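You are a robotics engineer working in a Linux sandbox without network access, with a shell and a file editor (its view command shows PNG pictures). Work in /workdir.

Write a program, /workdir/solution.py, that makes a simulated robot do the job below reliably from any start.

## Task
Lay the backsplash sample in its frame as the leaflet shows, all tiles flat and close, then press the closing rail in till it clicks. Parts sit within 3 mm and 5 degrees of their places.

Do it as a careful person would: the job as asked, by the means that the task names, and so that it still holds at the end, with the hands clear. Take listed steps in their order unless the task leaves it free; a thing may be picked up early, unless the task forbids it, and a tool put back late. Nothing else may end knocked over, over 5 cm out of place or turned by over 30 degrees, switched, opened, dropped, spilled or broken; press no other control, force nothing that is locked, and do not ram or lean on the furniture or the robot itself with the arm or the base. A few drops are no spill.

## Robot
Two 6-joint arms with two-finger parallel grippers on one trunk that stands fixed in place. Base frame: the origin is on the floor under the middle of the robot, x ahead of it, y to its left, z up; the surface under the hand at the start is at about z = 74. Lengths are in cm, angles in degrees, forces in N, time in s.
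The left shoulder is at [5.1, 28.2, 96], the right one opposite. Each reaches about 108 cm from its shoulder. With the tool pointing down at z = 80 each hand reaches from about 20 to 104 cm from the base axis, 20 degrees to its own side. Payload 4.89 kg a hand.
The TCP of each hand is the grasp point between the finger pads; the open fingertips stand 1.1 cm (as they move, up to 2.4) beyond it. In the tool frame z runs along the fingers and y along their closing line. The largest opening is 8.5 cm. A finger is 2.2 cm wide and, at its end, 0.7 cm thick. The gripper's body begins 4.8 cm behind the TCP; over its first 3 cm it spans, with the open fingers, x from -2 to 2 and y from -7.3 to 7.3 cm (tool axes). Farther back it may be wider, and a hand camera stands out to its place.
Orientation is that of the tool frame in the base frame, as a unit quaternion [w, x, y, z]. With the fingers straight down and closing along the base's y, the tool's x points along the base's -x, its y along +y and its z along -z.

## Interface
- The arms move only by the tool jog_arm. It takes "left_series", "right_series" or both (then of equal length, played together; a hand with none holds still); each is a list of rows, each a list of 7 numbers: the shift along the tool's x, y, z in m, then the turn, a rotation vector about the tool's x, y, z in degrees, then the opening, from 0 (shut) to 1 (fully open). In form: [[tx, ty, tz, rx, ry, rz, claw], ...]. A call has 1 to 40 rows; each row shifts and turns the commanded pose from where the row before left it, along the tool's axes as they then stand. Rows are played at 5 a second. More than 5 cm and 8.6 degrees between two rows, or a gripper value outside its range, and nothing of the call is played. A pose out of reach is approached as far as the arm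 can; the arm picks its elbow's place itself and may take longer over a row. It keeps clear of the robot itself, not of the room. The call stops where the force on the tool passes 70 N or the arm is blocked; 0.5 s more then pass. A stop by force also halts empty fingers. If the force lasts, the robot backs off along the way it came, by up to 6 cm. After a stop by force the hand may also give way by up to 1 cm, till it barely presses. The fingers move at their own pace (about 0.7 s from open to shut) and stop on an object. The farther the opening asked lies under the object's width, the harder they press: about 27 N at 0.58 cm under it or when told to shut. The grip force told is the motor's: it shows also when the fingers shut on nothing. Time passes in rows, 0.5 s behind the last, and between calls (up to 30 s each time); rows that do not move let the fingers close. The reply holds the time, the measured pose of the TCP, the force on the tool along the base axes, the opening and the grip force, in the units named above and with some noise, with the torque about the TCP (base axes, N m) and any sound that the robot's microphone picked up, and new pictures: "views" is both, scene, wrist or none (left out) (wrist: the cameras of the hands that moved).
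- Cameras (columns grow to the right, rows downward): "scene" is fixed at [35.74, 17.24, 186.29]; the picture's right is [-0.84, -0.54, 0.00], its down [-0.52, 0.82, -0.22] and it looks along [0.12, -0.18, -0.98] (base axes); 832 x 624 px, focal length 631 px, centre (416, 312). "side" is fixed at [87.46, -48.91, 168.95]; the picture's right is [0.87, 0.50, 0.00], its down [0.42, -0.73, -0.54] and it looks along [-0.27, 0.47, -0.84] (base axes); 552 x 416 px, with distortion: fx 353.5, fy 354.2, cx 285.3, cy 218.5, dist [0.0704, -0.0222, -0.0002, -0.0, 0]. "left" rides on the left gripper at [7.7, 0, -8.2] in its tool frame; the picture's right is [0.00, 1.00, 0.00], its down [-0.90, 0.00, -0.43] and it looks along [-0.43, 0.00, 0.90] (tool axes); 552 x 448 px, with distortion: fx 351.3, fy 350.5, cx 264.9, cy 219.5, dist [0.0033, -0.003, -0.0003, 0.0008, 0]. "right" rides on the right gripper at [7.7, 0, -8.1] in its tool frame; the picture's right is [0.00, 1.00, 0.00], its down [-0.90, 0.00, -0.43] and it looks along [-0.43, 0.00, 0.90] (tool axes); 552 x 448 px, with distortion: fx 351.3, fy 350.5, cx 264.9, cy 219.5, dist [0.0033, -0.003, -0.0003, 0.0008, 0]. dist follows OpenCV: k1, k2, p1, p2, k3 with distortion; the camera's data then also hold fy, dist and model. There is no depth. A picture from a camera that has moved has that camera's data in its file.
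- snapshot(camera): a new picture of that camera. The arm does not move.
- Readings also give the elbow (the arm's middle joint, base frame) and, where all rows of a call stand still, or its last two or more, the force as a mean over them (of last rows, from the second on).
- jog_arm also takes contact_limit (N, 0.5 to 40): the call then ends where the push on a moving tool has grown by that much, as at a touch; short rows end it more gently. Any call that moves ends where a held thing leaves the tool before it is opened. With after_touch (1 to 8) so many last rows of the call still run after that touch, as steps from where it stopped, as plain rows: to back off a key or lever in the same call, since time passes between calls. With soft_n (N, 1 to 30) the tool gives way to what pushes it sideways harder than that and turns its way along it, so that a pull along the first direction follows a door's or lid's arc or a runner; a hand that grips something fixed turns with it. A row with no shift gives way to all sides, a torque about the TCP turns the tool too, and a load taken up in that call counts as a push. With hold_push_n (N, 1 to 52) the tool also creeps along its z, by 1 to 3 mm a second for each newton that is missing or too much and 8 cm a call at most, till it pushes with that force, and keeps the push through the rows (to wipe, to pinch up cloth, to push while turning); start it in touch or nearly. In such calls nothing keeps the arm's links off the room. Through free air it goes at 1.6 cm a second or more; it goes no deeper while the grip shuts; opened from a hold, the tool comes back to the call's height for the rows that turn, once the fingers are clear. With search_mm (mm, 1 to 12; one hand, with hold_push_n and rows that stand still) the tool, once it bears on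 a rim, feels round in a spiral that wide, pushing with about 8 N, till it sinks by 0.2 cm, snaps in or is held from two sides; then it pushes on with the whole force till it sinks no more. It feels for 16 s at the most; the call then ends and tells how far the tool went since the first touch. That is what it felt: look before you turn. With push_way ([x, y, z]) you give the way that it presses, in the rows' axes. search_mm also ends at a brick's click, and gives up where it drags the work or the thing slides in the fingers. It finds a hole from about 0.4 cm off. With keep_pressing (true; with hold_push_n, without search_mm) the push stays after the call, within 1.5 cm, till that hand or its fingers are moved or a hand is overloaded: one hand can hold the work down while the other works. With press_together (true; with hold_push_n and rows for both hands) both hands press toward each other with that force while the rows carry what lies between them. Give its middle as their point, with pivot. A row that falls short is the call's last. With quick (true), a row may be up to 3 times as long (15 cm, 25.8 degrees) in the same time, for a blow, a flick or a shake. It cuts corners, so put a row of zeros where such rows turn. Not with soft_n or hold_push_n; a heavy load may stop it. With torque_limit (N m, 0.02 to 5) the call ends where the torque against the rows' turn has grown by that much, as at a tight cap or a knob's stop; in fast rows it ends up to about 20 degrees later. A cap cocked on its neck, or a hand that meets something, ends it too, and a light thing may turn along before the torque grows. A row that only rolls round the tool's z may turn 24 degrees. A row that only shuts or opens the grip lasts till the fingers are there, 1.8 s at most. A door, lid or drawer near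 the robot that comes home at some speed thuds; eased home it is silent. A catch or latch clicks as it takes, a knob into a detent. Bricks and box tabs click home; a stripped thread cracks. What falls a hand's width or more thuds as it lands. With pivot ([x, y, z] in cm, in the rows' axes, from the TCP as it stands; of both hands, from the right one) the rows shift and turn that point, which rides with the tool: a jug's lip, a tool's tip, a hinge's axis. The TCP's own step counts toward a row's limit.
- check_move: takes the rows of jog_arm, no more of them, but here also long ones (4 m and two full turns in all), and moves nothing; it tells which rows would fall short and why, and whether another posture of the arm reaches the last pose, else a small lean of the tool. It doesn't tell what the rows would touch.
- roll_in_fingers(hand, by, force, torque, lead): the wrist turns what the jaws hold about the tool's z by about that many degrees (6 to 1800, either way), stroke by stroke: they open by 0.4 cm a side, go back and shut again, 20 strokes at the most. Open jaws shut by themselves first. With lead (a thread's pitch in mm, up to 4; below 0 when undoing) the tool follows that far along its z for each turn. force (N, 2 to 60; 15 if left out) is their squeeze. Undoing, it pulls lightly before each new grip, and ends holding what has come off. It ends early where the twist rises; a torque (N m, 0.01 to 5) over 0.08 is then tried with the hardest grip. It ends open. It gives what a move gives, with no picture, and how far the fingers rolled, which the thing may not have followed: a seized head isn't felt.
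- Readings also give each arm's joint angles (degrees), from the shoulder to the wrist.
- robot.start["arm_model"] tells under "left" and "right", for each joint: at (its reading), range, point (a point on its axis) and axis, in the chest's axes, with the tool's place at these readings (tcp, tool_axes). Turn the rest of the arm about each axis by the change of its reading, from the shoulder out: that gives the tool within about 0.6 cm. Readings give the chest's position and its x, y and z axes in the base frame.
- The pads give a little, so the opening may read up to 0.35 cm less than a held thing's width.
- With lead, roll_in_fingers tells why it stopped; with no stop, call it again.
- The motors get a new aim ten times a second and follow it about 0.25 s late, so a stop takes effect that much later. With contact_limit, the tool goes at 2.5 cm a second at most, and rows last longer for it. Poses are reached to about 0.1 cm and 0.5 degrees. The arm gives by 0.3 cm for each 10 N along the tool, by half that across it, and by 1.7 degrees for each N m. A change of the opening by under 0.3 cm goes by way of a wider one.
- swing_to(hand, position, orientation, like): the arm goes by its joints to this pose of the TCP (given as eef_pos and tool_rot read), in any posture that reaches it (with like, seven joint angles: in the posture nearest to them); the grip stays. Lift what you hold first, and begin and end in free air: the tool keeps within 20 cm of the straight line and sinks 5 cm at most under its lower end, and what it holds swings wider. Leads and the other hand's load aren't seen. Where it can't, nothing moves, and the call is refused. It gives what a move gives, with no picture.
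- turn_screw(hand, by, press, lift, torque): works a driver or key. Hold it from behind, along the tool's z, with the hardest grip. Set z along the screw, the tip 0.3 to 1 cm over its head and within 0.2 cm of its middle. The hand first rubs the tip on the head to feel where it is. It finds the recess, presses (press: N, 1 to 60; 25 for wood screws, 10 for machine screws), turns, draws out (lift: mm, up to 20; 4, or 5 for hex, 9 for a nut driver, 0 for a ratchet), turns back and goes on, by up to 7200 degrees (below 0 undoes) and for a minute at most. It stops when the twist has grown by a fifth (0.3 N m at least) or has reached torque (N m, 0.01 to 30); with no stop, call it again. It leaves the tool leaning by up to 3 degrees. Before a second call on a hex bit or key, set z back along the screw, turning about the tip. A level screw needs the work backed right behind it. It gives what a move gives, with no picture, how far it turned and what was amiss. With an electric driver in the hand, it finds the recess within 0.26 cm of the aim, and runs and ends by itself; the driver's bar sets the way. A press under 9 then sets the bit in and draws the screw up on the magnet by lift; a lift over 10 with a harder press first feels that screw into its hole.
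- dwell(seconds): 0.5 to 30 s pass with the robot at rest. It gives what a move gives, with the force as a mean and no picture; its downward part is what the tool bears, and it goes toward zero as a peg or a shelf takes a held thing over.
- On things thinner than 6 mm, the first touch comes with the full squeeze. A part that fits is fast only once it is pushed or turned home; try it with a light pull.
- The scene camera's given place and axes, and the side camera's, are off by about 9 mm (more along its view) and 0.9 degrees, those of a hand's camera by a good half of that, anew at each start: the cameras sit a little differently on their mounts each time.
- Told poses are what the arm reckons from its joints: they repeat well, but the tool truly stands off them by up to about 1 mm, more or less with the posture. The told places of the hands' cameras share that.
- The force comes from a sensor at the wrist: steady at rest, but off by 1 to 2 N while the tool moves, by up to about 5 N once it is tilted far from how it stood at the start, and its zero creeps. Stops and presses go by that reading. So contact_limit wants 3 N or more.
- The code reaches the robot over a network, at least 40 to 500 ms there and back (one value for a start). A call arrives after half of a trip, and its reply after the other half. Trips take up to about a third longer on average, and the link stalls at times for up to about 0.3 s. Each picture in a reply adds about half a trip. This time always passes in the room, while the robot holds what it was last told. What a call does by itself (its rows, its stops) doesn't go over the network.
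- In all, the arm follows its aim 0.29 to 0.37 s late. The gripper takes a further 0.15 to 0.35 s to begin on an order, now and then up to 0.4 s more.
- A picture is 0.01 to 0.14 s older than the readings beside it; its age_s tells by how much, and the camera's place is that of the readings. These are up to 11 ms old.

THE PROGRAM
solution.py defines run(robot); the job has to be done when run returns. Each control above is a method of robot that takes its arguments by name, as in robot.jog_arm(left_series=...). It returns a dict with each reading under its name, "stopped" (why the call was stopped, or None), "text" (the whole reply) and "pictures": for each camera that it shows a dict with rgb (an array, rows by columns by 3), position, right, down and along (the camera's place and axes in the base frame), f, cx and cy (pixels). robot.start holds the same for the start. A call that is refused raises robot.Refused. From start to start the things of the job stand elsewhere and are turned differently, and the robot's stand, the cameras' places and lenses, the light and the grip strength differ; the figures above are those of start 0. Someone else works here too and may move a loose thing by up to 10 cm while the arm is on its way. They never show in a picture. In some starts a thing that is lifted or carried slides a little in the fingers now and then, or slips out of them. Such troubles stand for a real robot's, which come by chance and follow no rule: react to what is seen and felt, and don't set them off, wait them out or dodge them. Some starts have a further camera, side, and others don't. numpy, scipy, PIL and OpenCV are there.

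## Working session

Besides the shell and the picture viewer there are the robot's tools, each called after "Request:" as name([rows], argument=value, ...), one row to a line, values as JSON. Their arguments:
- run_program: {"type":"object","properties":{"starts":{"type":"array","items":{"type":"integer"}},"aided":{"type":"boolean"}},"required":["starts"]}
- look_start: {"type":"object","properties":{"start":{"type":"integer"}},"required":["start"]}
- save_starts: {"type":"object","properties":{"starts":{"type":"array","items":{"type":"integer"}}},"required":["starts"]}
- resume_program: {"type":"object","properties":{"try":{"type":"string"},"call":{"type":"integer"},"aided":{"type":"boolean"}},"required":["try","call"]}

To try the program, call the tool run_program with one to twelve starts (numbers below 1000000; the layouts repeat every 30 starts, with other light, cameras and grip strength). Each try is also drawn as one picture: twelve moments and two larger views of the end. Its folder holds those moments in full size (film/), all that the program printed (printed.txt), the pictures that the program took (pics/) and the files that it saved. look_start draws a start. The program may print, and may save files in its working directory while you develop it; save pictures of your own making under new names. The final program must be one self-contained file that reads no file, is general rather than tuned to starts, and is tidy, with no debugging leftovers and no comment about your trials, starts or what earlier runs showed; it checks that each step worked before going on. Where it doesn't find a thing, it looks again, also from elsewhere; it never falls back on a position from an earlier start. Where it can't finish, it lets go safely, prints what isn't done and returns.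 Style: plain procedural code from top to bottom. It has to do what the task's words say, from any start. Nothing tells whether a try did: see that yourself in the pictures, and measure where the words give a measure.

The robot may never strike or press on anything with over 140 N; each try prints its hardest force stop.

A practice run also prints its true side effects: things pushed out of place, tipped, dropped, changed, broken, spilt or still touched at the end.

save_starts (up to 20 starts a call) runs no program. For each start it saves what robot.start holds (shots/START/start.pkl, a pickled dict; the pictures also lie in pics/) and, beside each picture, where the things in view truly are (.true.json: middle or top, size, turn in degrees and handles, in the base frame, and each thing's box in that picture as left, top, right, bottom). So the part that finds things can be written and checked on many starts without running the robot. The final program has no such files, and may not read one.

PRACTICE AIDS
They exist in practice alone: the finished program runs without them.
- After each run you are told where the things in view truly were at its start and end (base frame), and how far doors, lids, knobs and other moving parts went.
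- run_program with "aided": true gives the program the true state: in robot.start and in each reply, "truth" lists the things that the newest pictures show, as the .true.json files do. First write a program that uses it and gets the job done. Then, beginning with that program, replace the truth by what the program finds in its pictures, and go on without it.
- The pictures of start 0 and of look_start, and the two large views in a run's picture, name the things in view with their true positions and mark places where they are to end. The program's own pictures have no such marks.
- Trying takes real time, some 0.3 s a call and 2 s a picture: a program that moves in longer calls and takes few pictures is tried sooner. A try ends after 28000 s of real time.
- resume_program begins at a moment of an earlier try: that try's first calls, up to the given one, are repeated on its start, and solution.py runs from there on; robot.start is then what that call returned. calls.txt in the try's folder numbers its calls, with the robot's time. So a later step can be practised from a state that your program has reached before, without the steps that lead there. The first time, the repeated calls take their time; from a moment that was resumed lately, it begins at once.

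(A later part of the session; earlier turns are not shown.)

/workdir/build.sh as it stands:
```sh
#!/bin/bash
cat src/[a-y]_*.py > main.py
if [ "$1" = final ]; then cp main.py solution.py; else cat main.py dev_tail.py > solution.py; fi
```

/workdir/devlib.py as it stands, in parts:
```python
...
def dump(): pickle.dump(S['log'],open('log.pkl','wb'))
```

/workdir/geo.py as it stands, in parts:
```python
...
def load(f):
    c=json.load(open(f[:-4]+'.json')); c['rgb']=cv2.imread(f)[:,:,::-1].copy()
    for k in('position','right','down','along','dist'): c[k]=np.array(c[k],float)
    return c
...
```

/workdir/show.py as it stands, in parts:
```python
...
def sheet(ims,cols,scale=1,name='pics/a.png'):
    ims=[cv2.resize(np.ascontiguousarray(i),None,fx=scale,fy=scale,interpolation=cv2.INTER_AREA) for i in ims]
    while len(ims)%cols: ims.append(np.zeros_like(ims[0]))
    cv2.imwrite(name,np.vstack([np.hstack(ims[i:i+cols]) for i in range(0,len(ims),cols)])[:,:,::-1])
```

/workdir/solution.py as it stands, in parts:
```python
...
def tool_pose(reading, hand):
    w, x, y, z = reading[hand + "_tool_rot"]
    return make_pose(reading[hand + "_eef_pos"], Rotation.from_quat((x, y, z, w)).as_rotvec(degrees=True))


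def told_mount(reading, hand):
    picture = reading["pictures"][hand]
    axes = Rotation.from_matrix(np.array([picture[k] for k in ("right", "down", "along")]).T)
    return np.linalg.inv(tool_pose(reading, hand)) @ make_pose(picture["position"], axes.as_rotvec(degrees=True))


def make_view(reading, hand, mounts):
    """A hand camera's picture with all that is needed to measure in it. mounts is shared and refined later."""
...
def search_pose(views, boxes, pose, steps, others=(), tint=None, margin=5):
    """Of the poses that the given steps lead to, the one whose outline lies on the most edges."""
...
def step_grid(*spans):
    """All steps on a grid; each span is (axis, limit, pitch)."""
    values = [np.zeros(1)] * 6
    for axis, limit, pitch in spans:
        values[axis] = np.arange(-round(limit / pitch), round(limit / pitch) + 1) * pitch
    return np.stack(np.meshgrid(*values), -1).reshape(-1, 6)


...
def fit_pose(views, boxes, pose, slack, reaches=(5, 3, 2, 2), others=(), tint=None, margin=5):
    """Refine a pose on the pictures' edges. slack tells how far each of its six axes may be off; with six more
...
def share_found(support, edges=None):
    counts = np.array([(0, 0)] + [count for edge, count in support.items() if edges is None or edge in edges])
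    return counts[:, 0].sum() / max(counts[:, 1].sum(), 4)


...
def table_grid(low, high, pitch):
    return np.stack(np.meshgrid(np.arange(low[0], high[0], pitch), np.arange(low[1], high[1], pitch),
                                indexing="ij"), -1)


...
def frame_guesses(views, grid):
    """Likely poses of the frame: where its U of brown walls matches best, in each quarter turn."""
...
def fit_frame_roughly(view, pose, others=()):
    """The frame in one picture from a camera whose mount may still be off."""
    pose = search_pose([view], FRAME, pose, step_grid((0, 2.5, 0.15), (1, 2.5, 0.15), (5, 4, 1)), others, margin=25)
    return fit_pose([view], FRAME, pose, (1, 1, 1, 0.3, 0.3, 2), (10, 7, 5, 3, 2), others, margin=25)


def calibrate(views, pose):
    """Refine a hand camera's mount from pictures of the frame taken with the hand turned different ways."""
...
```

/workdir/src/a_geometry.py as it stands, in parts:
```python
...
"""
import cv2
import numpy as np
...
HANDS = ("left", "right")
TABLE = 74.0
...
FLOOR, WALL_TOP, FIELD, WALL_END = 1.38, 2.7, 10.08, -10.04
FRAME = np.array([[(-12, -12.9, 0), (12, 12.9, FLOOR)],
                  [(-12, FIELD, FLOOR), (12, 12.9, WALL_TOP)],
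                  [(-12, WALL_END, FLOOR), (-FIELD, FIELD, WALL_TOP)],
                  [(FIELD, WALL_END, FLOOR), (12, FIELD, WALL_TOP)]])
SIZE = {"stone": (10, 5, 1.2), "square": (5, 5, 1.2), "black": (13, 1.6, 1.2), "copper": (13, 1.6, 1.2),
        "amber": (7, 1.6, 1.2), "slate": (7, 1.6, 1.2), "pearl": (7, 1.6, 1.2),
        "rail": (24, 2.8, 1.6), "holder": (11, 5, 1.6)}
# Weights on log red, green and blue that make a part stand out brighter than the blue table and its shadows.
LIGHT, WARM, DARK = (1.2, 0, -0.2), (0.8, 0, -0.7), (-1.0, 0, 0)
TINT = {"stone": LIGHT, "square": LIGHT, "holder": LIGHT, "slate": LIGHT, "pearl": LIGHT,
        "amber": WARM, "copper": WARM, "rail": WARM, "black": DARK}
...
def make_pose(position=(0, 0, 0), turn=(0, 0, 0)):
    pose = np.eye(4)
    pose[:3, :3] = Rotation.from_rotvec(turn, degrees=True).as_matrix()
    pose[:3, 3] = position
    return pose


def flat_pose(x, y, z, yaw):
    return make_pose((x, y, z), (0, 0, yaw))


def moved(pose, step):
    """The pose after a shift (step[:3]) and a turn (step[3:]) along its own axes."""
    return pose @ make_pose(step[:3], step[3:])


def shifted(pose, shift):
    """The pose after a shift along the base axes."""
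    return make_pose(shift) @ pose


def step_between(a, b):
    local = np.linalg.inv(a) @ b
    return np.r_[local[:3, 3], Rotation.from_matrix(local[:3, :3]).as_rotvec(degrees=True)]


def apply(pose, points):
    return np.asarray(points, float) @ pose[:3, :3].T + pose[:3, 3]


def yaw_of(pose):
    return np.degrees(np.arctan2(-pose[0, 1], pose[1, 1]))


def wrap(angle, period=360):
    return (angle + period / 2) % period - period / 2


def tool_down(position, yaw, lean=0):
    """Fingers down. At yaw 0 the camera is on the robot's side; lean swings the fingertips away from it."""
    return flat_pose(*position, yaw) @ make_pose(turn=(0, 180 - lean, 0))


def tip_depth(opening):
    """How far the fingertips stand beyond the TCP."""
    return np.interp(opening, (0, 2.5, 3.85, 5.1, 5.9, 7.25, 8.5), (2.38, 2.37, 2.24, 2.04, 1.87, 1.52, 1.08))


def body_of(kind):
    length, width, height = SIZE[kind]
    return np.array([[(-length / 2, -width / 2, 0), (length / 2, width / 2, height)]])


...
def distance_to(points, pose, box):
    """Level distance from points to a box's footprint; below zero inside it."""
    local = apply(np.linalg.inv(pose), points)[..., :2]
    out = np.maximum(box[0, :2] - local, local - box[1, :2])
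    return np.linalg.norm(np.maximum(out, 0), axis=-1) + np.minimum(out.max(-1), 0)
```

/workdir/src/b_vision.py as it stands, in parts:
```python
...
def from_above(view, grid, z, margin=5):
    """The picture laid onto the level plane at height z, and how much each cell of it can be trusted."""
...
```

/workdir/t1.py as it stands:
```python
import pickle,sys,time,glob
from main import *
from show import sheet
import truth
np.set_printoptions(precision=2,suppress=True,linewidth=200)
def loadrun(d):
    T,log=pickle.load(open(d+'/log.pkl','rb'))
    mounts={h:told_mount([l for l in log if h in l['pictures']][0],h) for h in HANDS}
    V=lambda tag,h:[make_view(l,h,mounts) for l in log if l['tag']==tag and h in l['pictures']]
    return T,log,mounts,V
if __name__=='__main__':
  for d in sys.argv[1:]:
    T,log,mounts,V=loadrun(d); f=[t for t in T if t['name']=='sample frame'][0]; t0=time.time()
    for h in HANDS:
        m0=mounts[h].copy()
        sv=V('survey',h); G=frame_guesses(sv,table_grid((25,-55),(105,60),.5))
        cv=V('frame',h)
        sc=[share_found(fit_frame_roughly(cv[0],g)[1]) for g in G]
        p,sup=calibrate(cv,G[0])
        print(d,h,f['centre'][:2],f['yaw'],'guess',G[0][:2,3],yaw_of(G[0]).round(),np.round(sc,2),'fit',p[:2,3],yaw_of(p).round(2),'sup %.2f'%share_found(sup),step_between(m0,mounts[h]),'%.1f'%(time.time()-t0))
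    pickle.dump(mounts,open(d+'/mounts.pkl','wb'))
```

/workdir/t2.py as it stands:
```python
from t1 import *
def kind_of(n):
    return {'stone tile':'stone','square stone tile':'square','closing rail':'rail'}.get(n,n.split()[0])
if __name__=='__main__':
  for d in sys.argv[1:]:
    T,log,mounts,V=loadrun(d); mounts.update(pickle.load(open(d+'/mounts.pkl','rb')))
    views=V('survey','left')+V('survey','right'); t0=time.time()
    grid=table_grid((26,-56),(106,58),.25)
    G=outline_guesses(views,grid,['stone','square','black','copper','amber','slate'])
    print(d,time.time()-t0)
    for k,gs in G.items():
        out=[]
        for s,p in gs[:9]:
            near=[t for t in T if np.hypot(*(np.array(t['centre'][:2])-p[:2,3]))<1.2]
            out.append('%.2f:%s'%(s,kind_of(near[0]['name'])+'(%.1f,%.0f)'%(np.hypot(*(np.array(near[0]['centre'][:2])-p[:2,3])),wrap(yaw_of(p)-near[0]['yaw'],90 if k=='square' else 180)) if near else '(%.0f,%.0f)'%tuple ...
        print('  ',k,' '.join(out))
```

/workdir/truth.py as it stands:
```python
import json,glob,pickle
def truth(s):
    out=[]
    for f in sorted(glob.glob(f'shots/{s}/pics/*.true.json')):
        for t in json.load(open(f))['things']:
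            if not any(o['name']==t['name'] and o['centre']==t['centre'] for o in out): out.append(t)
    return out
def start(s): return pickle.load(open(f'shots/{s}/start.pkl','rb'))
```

```bash
cd /workdir && python -c "
import truth,numpy as np
for s in (0,4,17,28):
    st=truth.start(s)
    print(st['chest position'],st['chest axes'],st['left_eef_pos'],st['right_eef_pos'],st['left_joint angles'])
st=truth.start(0)
print([k for k in st])
import pprint; pprint.pprint(st['arm_model'],width=200)
"; cat runs/007_start0/printed.txt | tail -5
```

```text
[-0.0, -0.02, 96.0] [[1.0, -0.0004, 0.0], [0.0004, 1.0, 0.0], [0.0, 0.0, 1.0]] [69.12, 24.25, 100.62] [53.23, -17.62, 103.98] [3.9, 22.6, 0.0, 82.7, 105.4, 90.0, 3.8]
[-0.01, -0.0, 96.0] [[1.0, -0.0004, 0.0], [0.0004, 1.0, 0.0], [0.0, 0.0, 1.0]] [59.74, 36.91, 108.64] [54.11, -14.59, 107.8] [-9.0, 4.7, 0.0, 93.5, 98.1, 90.0, -9.0]
[0.01, -0.01, 96.0] [[1.0, -0.0004, 0.0], [0.0004, 1.0, 0.0], [0.0, 0.0, 1.0]] [63.2, 33.98, 100.31] [63.27, -21.1, 100.51] [-5.4, 12.5, 0.0, 96.9, 109.4, 90.1, -5.4]
[-0.02, -0.02, 96.01] [[1.0, -0.0004, 0.0], [0.0004, 1.0, 0.0], [0.0, 0.0, 1.0]] [62.67, 44.98, 101.51] [55.09, -10.33, 98.26] [-16.7, 10.6, 0.0, 97.3, 107.9, 90.0, -16.8]
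['stopped', 'text', 't', 'left_eef_pos', 'left_tool_rot', 'left_wrist_force', 'left_wrist_torque', 'left_width', 'left_grip_force', 'left_joint angles', 'left_elbow', 'right_eef_pos', 'right_tool_rot', 'right_wrist_force', 'right_wrist_torque', 'right_width', 'right_grip_force', 'right_joint angles', 'right_elbow', 'chest position', 'chest axes', 'pictures', 'arm_model']
{'left': {'at': [3.86, 22.63, 0.0, 82.74, 105.36, 89.99, 3.79],
          'axis': [[0.0, 0.0, -1.0], [0.0672, 0.9977, 0.0], [0.0, 0.0, 0.0], [0.0672, 0.9977, 0.0], [-0.0672, -0.9977, 0.0], [0.9977, -0.0672, -0.0002], [0.0002, 0.0002, 1.0]],
          'point': [[6.0, 42.0, 0.0], [5.07, 28.23, 0.0], [5.07, 28.23, 0.0], [22.27, 40.2, 39.23], [59.98, 37.66, 28.84], [59.13, 24.99, 28.84], [69.1, 24.31, 18.84]],
          'range': [[-170.0, 170.0], [-95.0, 112.0], [0.0, 0.0], [2.0, 164.0], [-66.0, 273.0], [-170.0, 170.0], [-175.0, 175.0]],
          'slides': [False, False, False, False, False, False, False],
          'tcp': [69.1, 24.31, 4.63],
          'tool_axes': [[-1.0, 0.0011, 0.0002], [0.0011, 1.0, -0.0002], [-0.0002, -0.0002, -1.0]]},
 'right': {'at': [12.73, 4.84, 0.0, 100.2, 105.06, 90.0, 12.81],
           'axis': [[0.0, 0.0, 1.0], [-0.2203, 0.9754, 0.0], [0.0, 0.0, 0.0], [-0.2203, 0.9754, 0.0], [0.2203, -0.9754, 0.0], [-0.9754, -0.2203, -0.0005], [0.0005, 0.0001, -1.0]],
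           'point': [[6.0, -42.0, 0.0], [2.96, -28.54, 0.0], [2.96, -28.54, 0.0], [9.34, -40.53, 42.35], [46.27, -32.19, 32.18], [43.47, -19.8, 32.18], [53.23, -17.59, 22.18]],
           'range': [[-170.0, 170.0], [-95.0, 112.0], [0.0, 0.0], [2.0, 164.0], [-66.0, 273.0], [-170.0, 170.0], [-175.0, 175.0]],
           'slides': [False, False, False, False, False, False, False],
           'tcp': [53.24, -17.59, 7.98],
           'tool_axes': [[-1.0, 0.0014, -0.0005], [0.0014, 1.0, 0.0001], [0.0005, 0.0001, -1.0]]}}
short survey right (86, -20, 112) [69.59, -18.78, 111.96] None
short survey left (86, 26, 112) [81.92, 25.67, 111.97] None
short  right (np.float64(52.7), np.float64(-22.0), 105) [52.64, -22.07, 105.29] None
```

```bash
cd /workdir && cat > t4.py <<'EOF'
from t2 import *
def stretch(hand,pose):
    side=1 if hand=='left' else -1
    wrist=pose[:3,3]-24.2*pose[:3,2]-(6,42*side,96)
    az=np.arctan2(wrist[1],wrist[0])+side*np.arcsin(13.4/np.hypot(*wrist[:2]))
    n=np.array([-np.sin(az),np.cos(az),0]); link=np.cross(pose[:3,2],n); link/=np.linalg.norm(link)
    return np.linalg.norm(wrist+side*13.4*n-10*link)
PLACES=[('stone',-5,7.55),('stone',5,7.55),('black',-3.5,4.25),('amber',6.5,4.25),('slate',-6.5,2.65),('black',3.5,2.65),('copper',-3.5,1.05),('pearl',6.5,1.05),('square',-7.5,-2.25),('stone',0,-2.25),('square',7.5,-2.25),('stone',-5,-7.25),('stone',5,-7.25),('rail',0,-9.8)]
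if __name__=='__main__':
  print(set(t['foot_top_z'][0] for s in list(range(67))+[84,114,144] for t in truth.truth(s) if 'frame' in t['name']))
  for s in range(30):
    T=truth.truth(s); f=[t for t in T if t['name']=='sample frame'][0]; F=flat_pose(*f['centre'][:2],74,f['yaw'])
    slot=''
    for k,u,v in PLACES:
        p=apply(F,(u,v-1.7,6.5)); r=[stretch(h,tool_down(p,0))<80.5 for h in HANDS]
        slot+='-LRB'[r[0]+2*r[1]]
    parts=[]
    for t in T:
        k=kind_of(t['name'])
        if k in SIZE:
            r=[stretch(h,tool_down((*t['centre'][:2],80),0))<80.5 for h in HANDS]; c='-LRB'[r[0]+2*r[1]]
            if c!='B': parts.append(k[:2]+':'+c)
    gaps=[]
    P=[(flat_pose(*t['centre'][:2],74,t['yaw']),np.array([(-t['size'][0]/2,-t['size'][1]/2,0),(t['size'][0]/2,t['size'][1]/2,1)]),kind_of(t['name'])) for t in T if 'stile' not in t['name']]
    for a in P:
        if a[2]=='sample': continue
        w=a[1][1,1]; pts=apply(a[0],[(x,y*w,0) for x in(-1.1,0,1.1) for y in(-1,1)])
        gaps.append(min(distance_to(pts,b[0],b[1]).min() for b in P if b is not a))
    print(s,f['centre'][:2],f['yaw'],slot,' '.join(parts),'gap %.1f'%min(gaps),len(P))
EOF
python t4.py
```

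```text
{74.0}
0 [67.3, -0.2] 89.0 BBBBBBBBBBBBBB pe:R sq:L sq:R st:L st:L ra:R gap 3.6 15
1 [66.8, -4.2] 8.0 BBBBBBBBBBBBBB am:R sl:R sq:L st:L ra:R ra:R gap -1.1 16
2 [70.8, 6.1] -88.0 BBBBBBBBBBBBBB st:L am:R st:L sq:R st:L ra:R gap 2.1 15
3 [67.8, -4.0] -89.0 BBBBBBBBBBBBBB co:R sq:L st:L st:L ra:R gap 3.8 15
4 [76.6, 4.9] -94.0 LBBBBBBBBBBBBB bl:R pe:R sq:L st:L st:L st:- ra:R gap 4.2 15
5 [70.4, 8.2] -80.0 BBBBBBBBBBBBBB st:L sl:R sq:L st:L st:L st:L ra:R gap 4.9 15
6 [62.6, 4.1] -87.0 BBBBBBBBBBBBBB pe:R sq:L st:L st:L ra:R gap 4.9 15
7 [66.4, -5.3] -92.0 BBBBBBBBBBBBBB st:L sl:R bl:R co:R pe:R st:L ra:R gap 3.3 15
8 [67.1, 1.5] -89.0 BBBBBBBBBBBBBB pe:R sq:L sq:R st:L st:L ra:R gap 3.4 15
9 [66.9, -4.6] -86.0 BBBBBBBBBBBBBB bl:R pe:R sq:L st:L sq:R ra:R gap 3.5 15
10 [65.6, 4.2] -91.0 BBBBBBBBBBBBBB am:R st:L sq:R st:L st:L ra:R gap 3.2 15
11 [60.0, 7.0] -89.0 BBBBBBBBBBBBBB st:L sq:L sq:R st:L st:L ra:R gap 3.0 15
12 [67.2, -4.4] -87.0 BBBBBBBBBBBBBB st:L am:R bl:R sq:R st:L ra:R gap 2.7 15
13 [69.7, -3.9] -87.0 BBBBBBBBBBBBBB am:R bl:R co:R sq:- sq:R st:L ra:R gap 2.1 15
14 [66.8, -2.1] -88.0 BBBBBBBBBBBBBB am:R bl:R sq:L sq:R st:L ra:R ra:R gap -1.1 16
15 [60.0, 6.2] -89.0 BBBBBBBBBBBBBB pe:R sq:L st:L st:L st:L ra:R ra:R gap -1.1 16
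16 [66.5, -5.2] -88.0 BBBBBBBBBBBBBB st:L st:L am:R pe:R sq:L sq:R ra:R gap 3.8 15
17 [76.8, 2.4] -90.0 LBBBBBBBBBBBBB st:L bl:R sl:R bl:R sq:L sq:- st:L st:L ra:R gap 3.3 15
18 [64.7, 0.7] -93.0 BBBBBBBBBBBBBB st:L st:L ra:R ra:R gap -1.1 16
19 [63.6, -4.2] -90.0 BBBBBBBBBBBBBB bl:R co:R sq:R st:L st:L ra:R gap 1.8 15
20 [62.4, 1.3] -93.0 BBBBBBBBBBBBBB st:L sq:R ra:R gap 3.2 15
21 [76.0, -2.0] -90.0 BBBBBBBBBBBBBB st:- st:L am:R sl:R pe:R sq:L sq:- st:L ra:R ra:R gap -1.1 16
22 [64.6, -4.8] -90.0 BBBBBBBBBBBBBB sl:R bl:R sq:L st:L sq:R st:L ra:R gap 2.5 16
23 [61.3, -4.0] -90.0 BBBBBBBBBBBBBB am:R bl:R sq:R st:L ra:R ra:R gap -1.1 16
24 [43.8, 0.4] -22.0 BBBBBBBBBBBBBB sl:R sq:L sq:R st:L ra:R ra:R gap -1.1 16
25 [69.6, -4.8] -90.0 BBBBBBBBBBBBBB bl:R co:R pe:R sq:L sq:R st:L st:L ra:R gap 2.4 15
26 [59.6, 0.2] -90.0 BBBBBBBBBBBBBB st:L pe:R sq:R st:L ra:R gap 2.4 15
27 [59.5, -3.0] -91.0 BBBBBBBBBBBBBB am:R bl:R pe:R st:L st:L ra:R gap 3.0 15
28 [68.0, 3.8] 91.0 BBBBBBBBBBBBBB st:- st:L am:R sq:L sq:R st:L st:L ra:R gap 3.7 15
29 [69.1, 5.1] -85.0 BBBBBBBBBBBBBB st:L st:L pe:R st:L st:L st:L ra:R gap 3.2 15
```

```bash
cd /workdir && sed -i 's/LIGHT, WARM, DARK = (1.2, 0, -0.2), (0.8, 0, -0.7), (-1.0, 0, 0)/LIGHT, WARM, DARK = (1.2, 0, -0.2), (0.8, 0, -0.7), (0, 0, -1.0)/' src/a_geometry.py && sed -i 's/^import cv2$/from types import SimpleNamespace\n\nimport cv2/' src/a_geometry.py && cat > src/c_arms.py <<'EOF'
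# ---------------------------------------------------------------- moving the arms

ARM_BASE, ARM_OFFSET, WRIST_LINK, HAND_LENGTH = (6, 42, 96), 13.4, 10.0, 24.2
ARM_NEAREST, ARM_FARTHEST, ROLL_LIMIT = 18, 80.6, 170
FULL_OPENING = 8.5
HAND_HULL = np.array([(x, y, z) for x, y, z in [(0, 3, 2), (2, 7.3, -4.8), (-2, 7.3, -4.8), (10.5, 3, -8),
                                                (-4, 3, -12), (5, 4, -20), (-5, 4, -20)] for y in (y, -y)])
TALLEST = 28
MAP_LOW, MAP_HIGH = (24, -60), (108, 60)


def side_of(hand):
    return 1 if hand == "left" else -1


def posture(hand, pose):
    """For a tool pose: the distance from shoulder to wrist, the arm's azimuth and the roll of the wrist."""
    side = side_of(hand)
    wrist = pose[:3, 3] - HAND_LENGTH * pose[:3, 2] - np.multiply(ARM_BASE, (1, side, 1))
    azimuth = np.arctan2(wrist[1], wrist[0]) + side * np.arcsin(min(ARM_OFFSET / np.hypot(*wrist[:2]), 1))
    normal = np.array([-np.sin(azimuth), np.cos(azimuth), 0])
    link = np.cross(pose[:3, 2], normal)
    link /= np.linalg.norm(link)
    stretch = np.linalg.norm(wrist + side * ARM_OFFSET * normal - WRIST_LINK * link)
    return stretch, np.degrees(azimuth), np.degrees(np.arctan2(-link @ pose[:3, 1], -link @ pose[:3, 0]))


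def reachable(hand, *poses):
    return all(ARM_NEAREST < stretch < ARM_FARTHEST and abs(roll) < ROLL_LIMIT
               for stretch, _, roll in (posture(hand, pose) for pose in poses))


def line(hand, start, goal, pace):
    """Poses on the straight way to goal, a row apart, turning the way round that the wrist allows."""
    turn = wrap(yaw_of(goal) - yaw_of(start))
    turn += 360 * round((sum(posture(hand, goal)[1:]) - sum(posture(hand, start)[1:]) - turn) / 360)
    tilt = step_between(flat_pose(0, 0, 0, turn) @ start, goal)[3:]
    way = goal[:3, 3] - start[:3, 3]
    count = int(max(np.linalg.norm(way) / pace, (abs(turn) + np.linalg.norm(tilt)) / 8)) + 1
    poses = []
    for share in np.arange(1, count + 1) / count:
        poses.append(flat_pose(0, 0, 0, share * turn) @ start @ make_pose(turn=share * tilt))
        poses[-1][:3, 3] = start[:3, 3] + share * way
    return poses


def play(job, hand, poses, opening=None, **options):
    """Lead a hand through poses, one row each. Returns why it was stopped, or None."""
    if opening is not None:
        job.claw[hand] = float(np.clip(opening / FULL_OPENING, 0, 1))
    for first in range(0, len(poses), 40):
        part = [job.aim[hand]] + poses[first:first + 40]
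        rows = [(step_between(a, b) / (100, 100, 100, 1, 1, 1)).tolist() + [job.claw[hand]]
                for a, b in zip(part, part[1:])]
        job.reading = job.robot.jog_arm(**{hand + "_series": rows}, views="none", **options)
        job.aim[hand] = part[-1]
        here = tool_pose(job.reading, hand)
        if job.reading["stopped"] or np.linalg.norm(here[:3, 3] - part[-1][:3, 3]) > 0.6:
            job.aim[hand] = here
            return job.reading["stopped"] or "fell short"
    return None


def move(job, hand, goal, pace=2.0, opening=None):
    return play(job, hand, line(hand, job.aim[hand], goal, pace), opening)


def feel(job, hand, goal, limit=4.0, pace=0.15, creep=0.0):
    """Go to goal but stop at a touch. The last creep cm go very slowly."""
    way = goal[:3, 3] - job.aim[hand][:3, 3]
    slow = shifted(goal, -way * min(creep / (np.linalg.norm(way) + 1e-9), 1))
    poses = line(hand, job.aim[hand], slow, pace) + (line(hand, slow, goal, 0.04) if creep else [])
    return play(job, hand, poses, contact_limit=limit)


def set_fingers(job, hand, opening):
    play(job, hand, [job.aim[hand]] * 4, opening)
    return job.reading[hand + "_width"]


def rise(job, hand, height, pace=1.5):
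    return move(job, hand, shifted(job.aim[hand], (0, 0, height)), pace)


def look(job, hand):
    job.reading = job.robot.snapshot(camera=hand)
    return make_view(job.reading, hand, job.mounts)


def crowding(job, poses):
    """How far the hand in these poses reaches over places where the table has not been seen clear."""
    if job.room is None:
        return 0.0
    points = np.vstack([apply(pose, HAND_HULL) for pose in poses])
    room = ndimage.map_coordinates(job.room, (points[:, :2] - MAP_LOW).T, order=1, mode="nearest")
    return float((np.clip(2 - room, 0, 12) ** 2 * (points[:, 2] < TABLE + TALLEST)).sum())


def travel(job, hand, goal, opening=None, pace=4.0):
    """Go to goal through free air: straight if that is clear, else by the least crowded detour."""
    start = job.aim[hand]
    best = line(hand, start, goal, pace)
    if crowding(job, best) > crowding(job, [start, goal]) + 10:
        ways = [best]
        for x in (40, 52, 64, 76):
            for y in np.linspace(start[1, 3], goal[1, 3], 3):
                for end in (start, goal):
                    via = shifted(end, (x - end[0, 3], y - end[1, 3], 0))
                    if reachable(hand, via):
                        ways.append(line(hand, start, via, pace) + line(hand, via, goal, pace))
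        best = min(ways, key=lambda way: crowding(job, way) + len(way))
    stopped = play(job, hand, best, opening)
    if stopped and "left the tool" not in stopped:
        print("The", hand, "hand was stopped on its way:", stopped)
    return stopped


def park(job, hand):
    goal = tool_down((42, 46 * side_of(hand), TABLE + 36), 0)
    if np.linalg.norm(goal - job.aim[hand]) > 1:
        travel(job, hand, goal, FULL_OPENING)


def take_turn(job, hand):
    """Get the other hand out of the way."""
    park(job, HANDS[hand == "left"])


EOF
cat > src/d_finding.py <<'EOF'
# ---------------------------------------------------------------- looking round

SURVEY = (((46, 20), -12), ((66, 40), -8), ((74, 20), 0))


def survey(job, spots=SURVEY):
    """Pictures of the whole table from high up, by each hand on its side."""
    views = []
    for hand in HANDS:
        take_turn(job, hand)
        for (x, y), lean in spots:
            travel(job, hand, tool_down((x, y * side_of(hand), TABLE + 38), 0, lean), FULL_OPENING)
            views.append(look(job, hand))
    return views


def edges_found(views, pose, others=()):
    return sum(good for view in views for good, _ in fit_frame_roughly(view, pose, others)[1].values())


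def find_frame(views):
    guesses = frame_guesses(views, table_grid(MAP_LOW, MAP_HIGH, 0.5))
    return max(guesses, key=lambda pose: edges_found(views, pose))


def calibrate_hand(job, hand, far_views):
    take_turn(job, hand)
    views = []
    for yaw, height, back in ((0, 26, 4), (90, 17, 1), (0, 17, 6), (-90, 17, 1)):
        yaw *= side_of(hand)
        goal = moved(tool_down(job.frame[:3, 3] + (0, 0, height), yaw), (back, 0, 0, 0, 0, 0))
        travel(job, hand, goal, FULL_OPENING)
        views.append(look(job, hand))
    pose, support = calibrate(views, job.frame)
    views += [view for view in far_views if view["hand"] == hand]
    slack = (0.5, 0.5, 0, 0, 0, 1, 0.3, 0.3, 0.3, 0.3, 0.3, 0.3)
    job.frame, _ = fit_pose(views, FRAME, pose, slack, (5, 4, 3, 2, 2), margin=8)
    return share_found(support) > 0.6


EOF
cat > src/e_tiles.py <<'EOF'
# ---------------------------------------------------------------- picking up

TIP_GAP = 0.25
LOOK_HEIGHT = 7.0
CARRY = WALL_TOP + 2.3


def obstacles(job, but=None):
    """The frame and all known parts, as (boxes, pose)."""
    return ([(FRAME, job.frame)] + [(body_of(part.kind), job.frame @ part.pose) for part in job.laid]
            + [(body_of(part.kind), part.pose) for part in job.loose if part is not but])


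def finger_room(things, tool, opening):
    """The least level distance from the fingers to things that stand as high as their tips."""
    tip = tip_depth(opening)
    points = apply(tool, [(x, side * (opening / 2 + out), tip - up) for x in (-1.1, 0, 1.1) for side in (-1, 1)
                          for out, up in ((0, 0), (0.7, 0), (1.3, 0.8))])
    gaps = [np.where(apply(np.linalg.inv(pose), points)[:, 2] < box[1, 2], distance_to(points, pose, box), 9).min()
            for boxes, pose in things for box in boxes]
    return min(gaps)


def grip_on(kind, turn=0, along=0, lean=0):
    """The tool's pose in a part's axes when it grips the part across its width."""
    height = TIP_GAP + tip_depth(SIZE[kind][1]) * np.cos(np.radians(lean)) + 1.1 * abs(np.sin(np.radians(lean)))
    back = (height - 0.6) * np.tan(np.radians(lean))
    return flat_pose(0, 0, 0, turn) @ tool_down((along - back, 0, height), 0, lean)


def choose_grip(job, part, target):
    """The best hand, grip and opening for a part that is to go to target, or None."""
    length, width, _ = SIZE[part.kind]
    things = obstacles(job, part)
    options = []
    for turn in range(0, 360, 90 if length == width else 180):
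        for lean in (0, 12, -12, 24, -24):
            for along in (0, 0.2 * length, -0.2 * length):
                grip = grip_on(part.kind, turn, along, lean)
                tool = part.pose @ grip
                hands = [hand for hand in HANDS if reachable(hand, tool, moved(tool, (0, 0, -LOOK_HEIGHT, 0, 0, 0)))]
                play_ = next((p for p in (2.0, 1.2, 0.6) if finger_room(things, tool, width + p) > 0.1 + p / 10), 0)
                for hand in hands if play_ else ():
                    stretch, _, roll = posture(hand, tool)
                    cost = (crowding(job, [tool]) + 4 * abs(lean) + 15 * abs(along) - 20 * play_ + abs(roll) / 20
                            + stretch / 2 + 60 * (posture(hand, tool_down(target[:3, 3] + (0, 0, 6), 0))[0] > ARM_FARTHEST))
                    options.append((cost, hand, grip, width + play_))
    return min(options, key=lambda option: option[0])[1:] if options else None


def refit_part(job, view, part):
    """The part's pose in a close picture, or None if it is not where it was."""
    body, others = body_of(part.kind), obstacles(job, part)
    steps = step_grid((0, 1.0, 0.1), (1, 1.0, 0.1), (5, 8, 1))
    pose = search_pose([view], body, part.pose, steps, others, TINT[part.kind])
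    pose, support = fit_pose([view], body, pose, (0.5, 0.5, 0, 0, 0, 3), others=others, tint=TINT[part.kind])
    note("refit", part.kind, step_between(part.pose, pose)[[0, 1, 5]], support=support, view=view, fits=[(body, pose)])
    return pose if share_found(support) > 0.45 else None


def holds(job, hand, kind):
    return -0.45 < job.reading[hand + "_width"] - SIZE[kind][1] < 0.25


def pick_up(job, part, target):
    """Grip a loose part and lift it. Returns the hand, or None."""
    choice = choose_grip(job, part, target)
    if choice is None:
        return None
    hand, grip, opening = choice
    take_turn(job, hand)
    if travel(job, hand, moved(part.pose @ grip, (0, 0, -LOOK_HEIGHT, 0, 0, 0)), opening):
        return None
    pose = refit_part(job, look(job, hand), part)
    if pose is None:
        return None
    part.pose = pose
    move(job, hand, moved(pose @ grip, (0, 0, -2.2, 0, 0, 0)))
    if not feel(job, hand, pose @ grip, 5.0, 0.3):
        set_fingers(job, hand, 0)
        if holds(job, hand, part.kind):
            here = tool_pose(job.reading, hand)
            job.held = SimpleNamespace(kind=part.kind, hand=hand, pose=np.linalg.inv(grip))
            job.held.pose = shifted(job.held.pose, (0, 0, (here - pose @ grip)[2, 3]))
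            job.loose.remove(part)
            rise(job, hand, max(TABLE + CARRY - pose[2, 3], 2), 1.0)
            return hand
        set_fingers(job, hand, opening)
    move(job, hand, moved(job.aim[hand], (0, 0, -LOOK_HEIGHT, 0, 0, 0)))
    return None


# ---------------------------------------------------------------- laying tiles

# The leaflet's rows from the label on, each from left to right.
PATTERN = (("stone", "stone"), ("black", "amber"), ("slate", "black"), ("copper", "pearl"),
           ("square", "stone", "square"), ("stone", "stone"))
BEHIND = 1.8


def places():
    """Each tile in laying order: its kind, its pose in the frame, and whether it opens or closes its row."""
    result, v = [], FIELD
    for row in PATTERN:
        u, width = -FIELD, SIZE[row[0]][1]
        for index, kind in enumerate(row):
            length, last = SIZE[kind][0], index == len(row) - 1
            middle = FIELD - length / 2 if last else u + length / 2
            result.append(SimpleNamespace(kind=kind, pose=flat_pose(middle, v - width / 2, FLOOR, 0), last=last))
            u += length
        v -= width
    return result


def refit_frame(job, view, others):
    """Follow the frame in a close picture. False if it is not where it was."""
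    pose = search_pose([view], FRAME, job.frame, step_grid((0, 0.5, 0.05), (1, 0.5, 0.05), (5, 1.5, 0.5)), others)
    pose, support = fit_pose([view], FRAME, pose, (0.1, 0.1, 0.02, 0, 0, 0.5), (4, 3, 2), others)
    note("frame", step_between(job.frame, pose)[[0, 1, 2, 5]], support=support, view=view, fits=[(FRAME, pose)], others=others)
    if share_found(support) > 0.5:
        job.frame = pose
    return share_found(support) > 0.5


def refit_held(job, view):
    """Measure how the part sits in the fingers."""
    held, body = job.held, body_of(job.held.kind)
    pose = view["tool"] @ held.pose
    pose = search_pose([view], body, pose, step_grid((0, 0.4, 0.04), (1, 0.08, 0.04), (2, 0.2, 0.05), (4, 2, 0.5)))
    pose, support = fit_pose([view], body, pose, (0.2, 0.05, 0.05, 0.2, 0.5, 0.5), (4, 3, 2))
    note("held", held.kind, step_between(view["tool"] @ held.pose, pose), support=support, view=view, fits=[(body, pose)])
    held.pose = np.linalg.inv(view["tool"]) @ pose
    return share_found(support) > 0.5


def home_in(job, hand, goal, drop):
    """Come down onto goal from drop cm above it in short steps, taking out the error that the readings show."""
    move(job, hand, shifted(goal, (0, 0, drop)), 1.0)
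    height = drop
    for step in range(9):
        error = step_between(tool_pose(job.reading, hand), shifted(goal, (0, 0, height)))
        note("home", height, error)
        if step >= 2 and np.abs(error[:2]).max() < 0.03 and abs(error[5]) < 0.25:
            break
        lower = min(drop / 2, height)
        height -= lower
        play(job, hand, [shifted(moved(job.aim[hand], 0.8 * error), (0, 0, -lower))])


def set_in(job, place):
    """Put the held tile on the frame's floor a finger's room behind its place, and let go."""
    held, hand = job.held, job.held.hand
    length, width, _ = SIZE[held.kind]
    wall = 1 if place.last else -1
    tight = place.last and width > BEHIND
    spot = shifted(place.pose, (-wall * (FIELD - 10 if tight else 0.25), -BEHIND, 0))
    turns = [flat_pose(0, 0, 0, turn) for turn in range(0, 360, 90 if length == width else 180)]

    def tool_at(height, turn):
        return job.frame @ shifted(spot, (0, 0, height)) @ turn @ np.linalg.inv(held.pose)

    def facing(turn):
        return tool_at(0, turn)[:3, 0] @ job.frame[:3, 0] * (1 if place.pose[0, 3] > 1 else -1)

    turns = [turn for turn in turns if abs(facing(turn)) > 0.7 and reachable(hand, tool_at(CARRY - FLOOR, turn))]
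    if not turns:
        return False
    turn = max(turns, key=facing)
    travel(job, hand, tool_at(CARRY - FLOOR, turn), pace=3.0)
    for attempt in range(4):
        view = look(job, hand)
        if not holds(job, hand, held.kind) or not refit_held(job, view):
            return False
        if not refit_frame(job, view, obstacles(job)[1:] + [(body_of(held.kind), view["tool"] @ held.pose)]):
            return False
        home_in(job, hand, tool_at(WALL_TOP - FLOOR + 0.25, turn), 0.9)
        feel(job, hand, shifted(job.aim[hand], (0, 0, FLOOR - WALL_TOP - 0.6)), 4.0, 0.12)
        landed = step_between(tool_at(0, turn) @ held.pose, tool_pose(job.reading, hand) @ held.pose)
        note("landed", landed, job.reading["stopped"], job.reading[hand + "_wrist_force"])
        if landed[2] < 0.3:
            break
        move(job, hand, tool_at(CARRY - FLOOR, turn), 0.6)
    else:
        return False
    if not tight:
        rise(job, hand, 0.08)
        feel(job, hand, shifted(job.aim[hand], job.frame[:3, 0] * wall * 0.4), 3.5, creep=0.4)
        note("nudged", (np.linalg.inv(job.frame @ place.pose) @ tool_pose(job.reading, hand) @ held.pose)[:3, 3], job.reading["stopped"], job.reading[hand + "_wrist_force"])
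    lying = np.linalg.inv(job.frame) @ tool_pose(job.reading, hand) @ held.pose
    set_fingers(job, hand, width + 0.55)
    job.held = None
    rise(job, hand, 2.0, 0.7)
    return flat_pose(*lying[:2, 3], FLOOR, 0)


def push_home(job, hand, place, lying):
    """Push a tile from behind, with the edges of both fingers, up to the row before it."""
    length, width, _ = SIZE[place.kind]
    opening = min(length - 3.8, 7.0)

    def tool_at(v, height, turn):
        return job.frame @ tool_down((lying[0, 3], v - width / 2 - 1.1, FLOOR + height + tip_depth(opening)), turn)

    start, end = lying[1, 3] - 0.5, place.pose[1, 3] + 0.12
    turns = [turn for turn in (90, -90) if reachable(hand, tool_at(start, 2.2, turn), tool_at(end, 0, turn))]
    if not turns:
        return False
    turn = min(turns, key=lambda turn: crowding(job, [tool_at(start, 0, turn), tool_at(end, 0, turn)]) - turn / 90)
    move(job, hand, tool_at(start, 2.2, turn), opening=opening)
    if not feel(job, hand, tool_at(start, 0.35, turn), 5.0, 0.3):
        feel(job, hand, tool_at(end, 0.35, turn), 4.0, 0.2, creep=0.4)
        note("pushed", step_between(tool_at(end - 0.12, 0.35, turn), tool_pose(job.reading, hand)), job.reading["stopped"], job.reading[hand + "_wrist_force"])
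        move(job, hand, shifted(job.aim[hand], -0.4 * job.frame[:3, 1]))
    rise(job, hand, LOOK_HEIGHT)
    return True


def check_tile(job, hand, place):
    view = look(job, hand)
    body = body_of(place.kind)
    refit_frame(job, view, obstacles(job)[1:] + [(body, job.frame @ place.pose)])
    pose, support = fit_pose([view], body, job.frame @ place.pose, (0.2, 0.2, 0, 0, 0, 2), (6, 4, 3, 2), obstacles(job))
    note("check", place.kind, step_between(job.frame @ place.pose, pose)[[0, 1, 5]], support=support, view=view, fits=[(body, pose)])
    return True


def lay_tile(job, place):
    for attempt in range(3):
        target = job.frame @ place.pose
        parts = [part for part in job.loose if part.kind == place.kind]
        if not parts:
            return False
        hand = pick_up(job, min(parts, key=lambda part: np.linalg.norm(part.pose[:2, 3] - target[:2, 3])), target)
        if hand is None:
            continue
        lying = set_in(job, place)
        if lying is False:
            return False
        push_home(job, hand, place, lying)
        check_tile(job, hand, place)
        job.laid.append(place)
        return True
    return False


EOF
cat > src/g_run.py <<'EOF'
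# ---------------------------------------------------------------- the job

def run(robot):
    start = robot.start
    job = SimpleNamespace(robot=robot, reading=start, frame=None, room=None, held=None, loose=[], laid=[],
                          aim={hand: tool_pose(start, hand) for hand in HANDS},
                          claw={hand: 1.0 for hand in HANDS},
                          mounts={hand: told_mount(start, hand) for hand in HANDS})
    for hand in HANDS:
        rise(job, hand, TABLE + 36 - job.aim[hand][2, 3], 4.0)
    views = survey(job)
    job.frame = find_frame(views)
    for hand in HANDS[::-1]:
        calibrate_hand(job, hand, views)
    find_parts(job, views)
    for place in places():
        if not lay_tile(job, place):
            print("Not done:", place.kind)
            break
    for hand in HANDS:
        park(job, hand)
EOF
cat > dev_tail.py <<'EOF'


# ================================================================ development wrapper
import pickle, traceback, time
np.set_printoptions(precision=2, suppress=True, linewidth=220)
DEV = SimpleNamespace(calls=[], notes=[], truth=[], job=None, t=0)
def kind_of(n):
    return {'stone tile': 'stone', 'square stone tile': 'square', 'closing rail': 'rail'}.get(n, n.split()[0])
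def note(*a, support=None, view=None, **k):
    s = '' if support is None else ' sup %.2f ' % share_found(support) + ' '.join('%d:%d/%d' % (e, g, n) for e, (g, n) in support.items())
    line_ = '#%d t%.0f ' % (len(DEV.calls), DEV.t) + ' '.join(str(np.round(x, 2)) if isinstance(x, (float, np.ndarray)) else str(x) for x in a) + s
    DEV.notes.append(dict(text=line_, call=None if view is None else view['call'], mounts=dict(DEV.job.mounts) if DEV.job else None, **k))
class Spy:
    def __init__(s, robot): s.r = robot; s.start = robot.start; s.Refused = robot.Refused; s.keep('start', {}, robot.start)
    def keep(s, name, kw, r):
        DEV.t = r['t']
        DEV.calls.append(dict({k: v for k, v in r.items() if k != 'pictures'}, name=name, kw=kw, pictures={c: {k: v for k, v in p.items() if k != 'rgb'} for c, p in r['pictures'].items()}))
        for t in r.get('truth', []):
            if len(DEV.calls) < 40 and not any(o['name'] == t['name'] and np.hypot(*(np.array(o['centre']) - t['centre'])[:2]) < 1 for o in DEV.truth): DEV.truth.append(t)
        return r
    def __getattr__(s, name): return lambda **kw: s.keep(name, kw, getattr(s.r, name)(**kw))
_look = look
def look(job, hand):
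    DEV.job = job; v = _look(job, hand); v['call'] = len(DEV.calls) - 1; return v
def find_parts(job, views):
    note('survey', views=[v['call'] for v in views], frame=job.frame)
    job.loose = [SimpleNamespace(kind=kind_of(t['name']), pose=flat_pose(*t['centre'][:2], t['foot_top_z'][1] - SIZE[kind_of(t['name'])][2], t['yaw'])) for t in DEV.truth if kind_of(t['name']) in SIZE]
_run = run
def run(robot):
    try: _run(Spy(robot))
    except Exception: traceback.print_exc(); print(traceback.format_exc())
    finally:
        open('notes.txt', 'w').write('\n'.join(n['text'] for n in DEV.notes) + '\n')
        pickle.dump((DEV.calls, DEV.notes, DEV.truth), open('log.pkl', 'wb'))
EOF
./build.sh && python -c "
from solution import *
import truth
for s in range(30):
    for t in truth.truth(s):
        k=kind_of(t['name'])
        if k in SIZE:
            d=[posture(h,tool_down((*t['centre'][:2],76.5),0))[0] for h in HANDS]
            if min(d)<24: print(s,k,t['centre'],np.round(d,1))
for p in places(): print(p.kind,p.pose[:2,3],p.last)
"; cat runs/007_start0/calls.txt | head -8
```

```text
1 stone [33.2, 22.7, 74.6] [21.1 59.1]
3 black [33.2, -18.6, 74.6] [55.3 23.8]
6 amber [35.3, -25.6, 74.6] [62.6 21.3]
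7 copper [39.7, -43.4, 74.6] [81.  21.5]
9 copper [39.9, -31.1, 74.6] [69.6 23.5]
11 pearl [34.8, -36.5, 74.6] [72.7 16.8]
13 pearl [37.3, -36.6, 74.6] [73.7 19.4]
14 copper [35.3, -35.1, 74.6] [71.5 17.6]
15 slate [31.3, -26.5, 74.6] [62.  17.1]
15 stone [37.0, 44.1, 74.6] [18.6 80.7]
16 copper [34.0, -25.8, 74.6] [62.3 20. ]
19 amber [36.9, -38.9, 74.6] [75.7 18.6]
20 pearl [40.5, -31.4, 74.6] [70.1 24. ]
23 slate [35.1, -39.5, 74.6] [75.6 16.6]
23 square [35.8, -47.8, 74.6] [83.8 17.9]
26 pearl [40.7, -44.2, 74.6] [82.1 22.6]
26 stone [40.6, 33.6, 74.6] [23.5 72.2]
27 slate [42.1, -41.3, 74.6] [79.9 24. ]
27 square [38.5, -30.8, 74.6] [68.8 22.2]
stone [-5.08  7.58] False
stone [5.08 7.58] True
black [-3.58  4.28] False
amber [6.58 4.28] True
slate [-6.58  2.68] False
black [3.58 2.68] True
copper [-3.58  1.08] False
pearl [6.58 1.08] True
square [-7.58 -2.22] False
stone [-0.08 -2.22] False
square [ 7.58 -2.22] True
stone [-5.08 -7.22] False
stone [ 5.08 -7.22] True
1 1.6 s jog_arm
2 3.4 s jog_arm
3 5.6 s jog_arm
4 8.1 s jog_arm
5 10.6 s jog_arm
6 12.9 s jog_arm
7 16.4 s jog_arm
8 19.8 s jog_arm
```

```bash
cd /workdir && sed -i 's/ARM_NEAREST, ARM_FARTHEST, ROLL_LIMIT = 18/ARM_NEAREST, ARM_FARTHEST, ROLL_LIMIT = 15/' src/c_arms.py && cat >> src/d_finding.py <<'EOF'
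def bare_table(views, grid):
    """The cells that some picture shows as bare table: blue, or grey where a shadow falls."""
    bare = np.zeros(grid.shape[:2], bool)
    for view in views:
        colours, weight = from_above(view, grid, TABLE)
        red, blueness = colours[..., 0], colours[..., 2] - colours[..., 0]
        seen = weight > 0
        if seen.any():
            typical = seen & (blueness >= np.percentile(blueness[seen], 70))
            blueness = blueness / max(np.median(blueness[typical]), 0.2)
            shaded = (red < np.median(red[typical]) + 0.2) & (blueness > -0.15)
            bare |= ndimage.binary_opening(seen & (shaded | (blueness > 0.5)), iterations=1)
    return bare


def map_room(job, views):
    """For each square cm, the distance to the nearest place where something tall may stand."""
    grid = table_grid(MAP_LOW, MAP_HIGH, 1.0)
    points = np.concatenate([grid, np.full(grid.shape[:2] + (1,), TABLE)], -1)
    clear = bare_table(views, grid)
    for boxes, pose in obstacles(job):
        clear |= distance_to(points, pose, boxes[0]) < 2.5
    clear = ~ndimage.binary_opening(~ndimage.binary_opening(clear, iterations=2, border_value=1), iterations=1)
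    job.room = ndimage.distance_transform_edt(clear) - ndimage.distance_transform_edt(~clear)


EOF
sed -i 's/^    find_parts(job, views)$/    find_parts(job, views)\n    map_room(job, views)/' src/g_run.py && ./build.sh && cat > t5.py <<'EOF'
from t2 import *
ims=[]
for d in sys.argv[1:]:
    T,log,mounts,V=loadrun(d); mounts.update(pickle.load(open(d+'/mounts.pkl','rb')))
    views=V('survey','left')+V('survey','right'); f=[t for t in T if t['name']=='sample frame'][0]
    job=SimpleNamespace(frame=flat_pose(*f['centre'][:2],74,f['yaw']),laid=[],loose=[SimpleNamespace(kind=kind_of(t['name']),pose=flat_pose(*t['centre'][:2],74,t['yaw'])) for t in T if kind_of(t['name']) in SIZE])
    map_room(job,views)
    g=table_grid(MAP_LOW,MAP_HIGH,.25); C=[from_above(v,g,74) for v in views]
    W=np.array([w for c,w in C]); im=np.take_along_axis(np.array([c for c,w in C]),W.argmax(0)[None,...,None],0)[0]
    im=np.clip(np.exp(im)-12,0,255)*(W.max(0)>0)[...,None]; im=im.astype(np.uint8)
    m=cv2.resize(job.room.astype('f'),im.shape[1::-1])<0
    im[m]=im[m]*0.6+np.array([100,0,0])
    ims.append(im[::-1,::-1])
sheet(ims,3)
EOF
python t5.py runs/007_start{0,1,4,13,24,28}
```

```text
(no output)
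```

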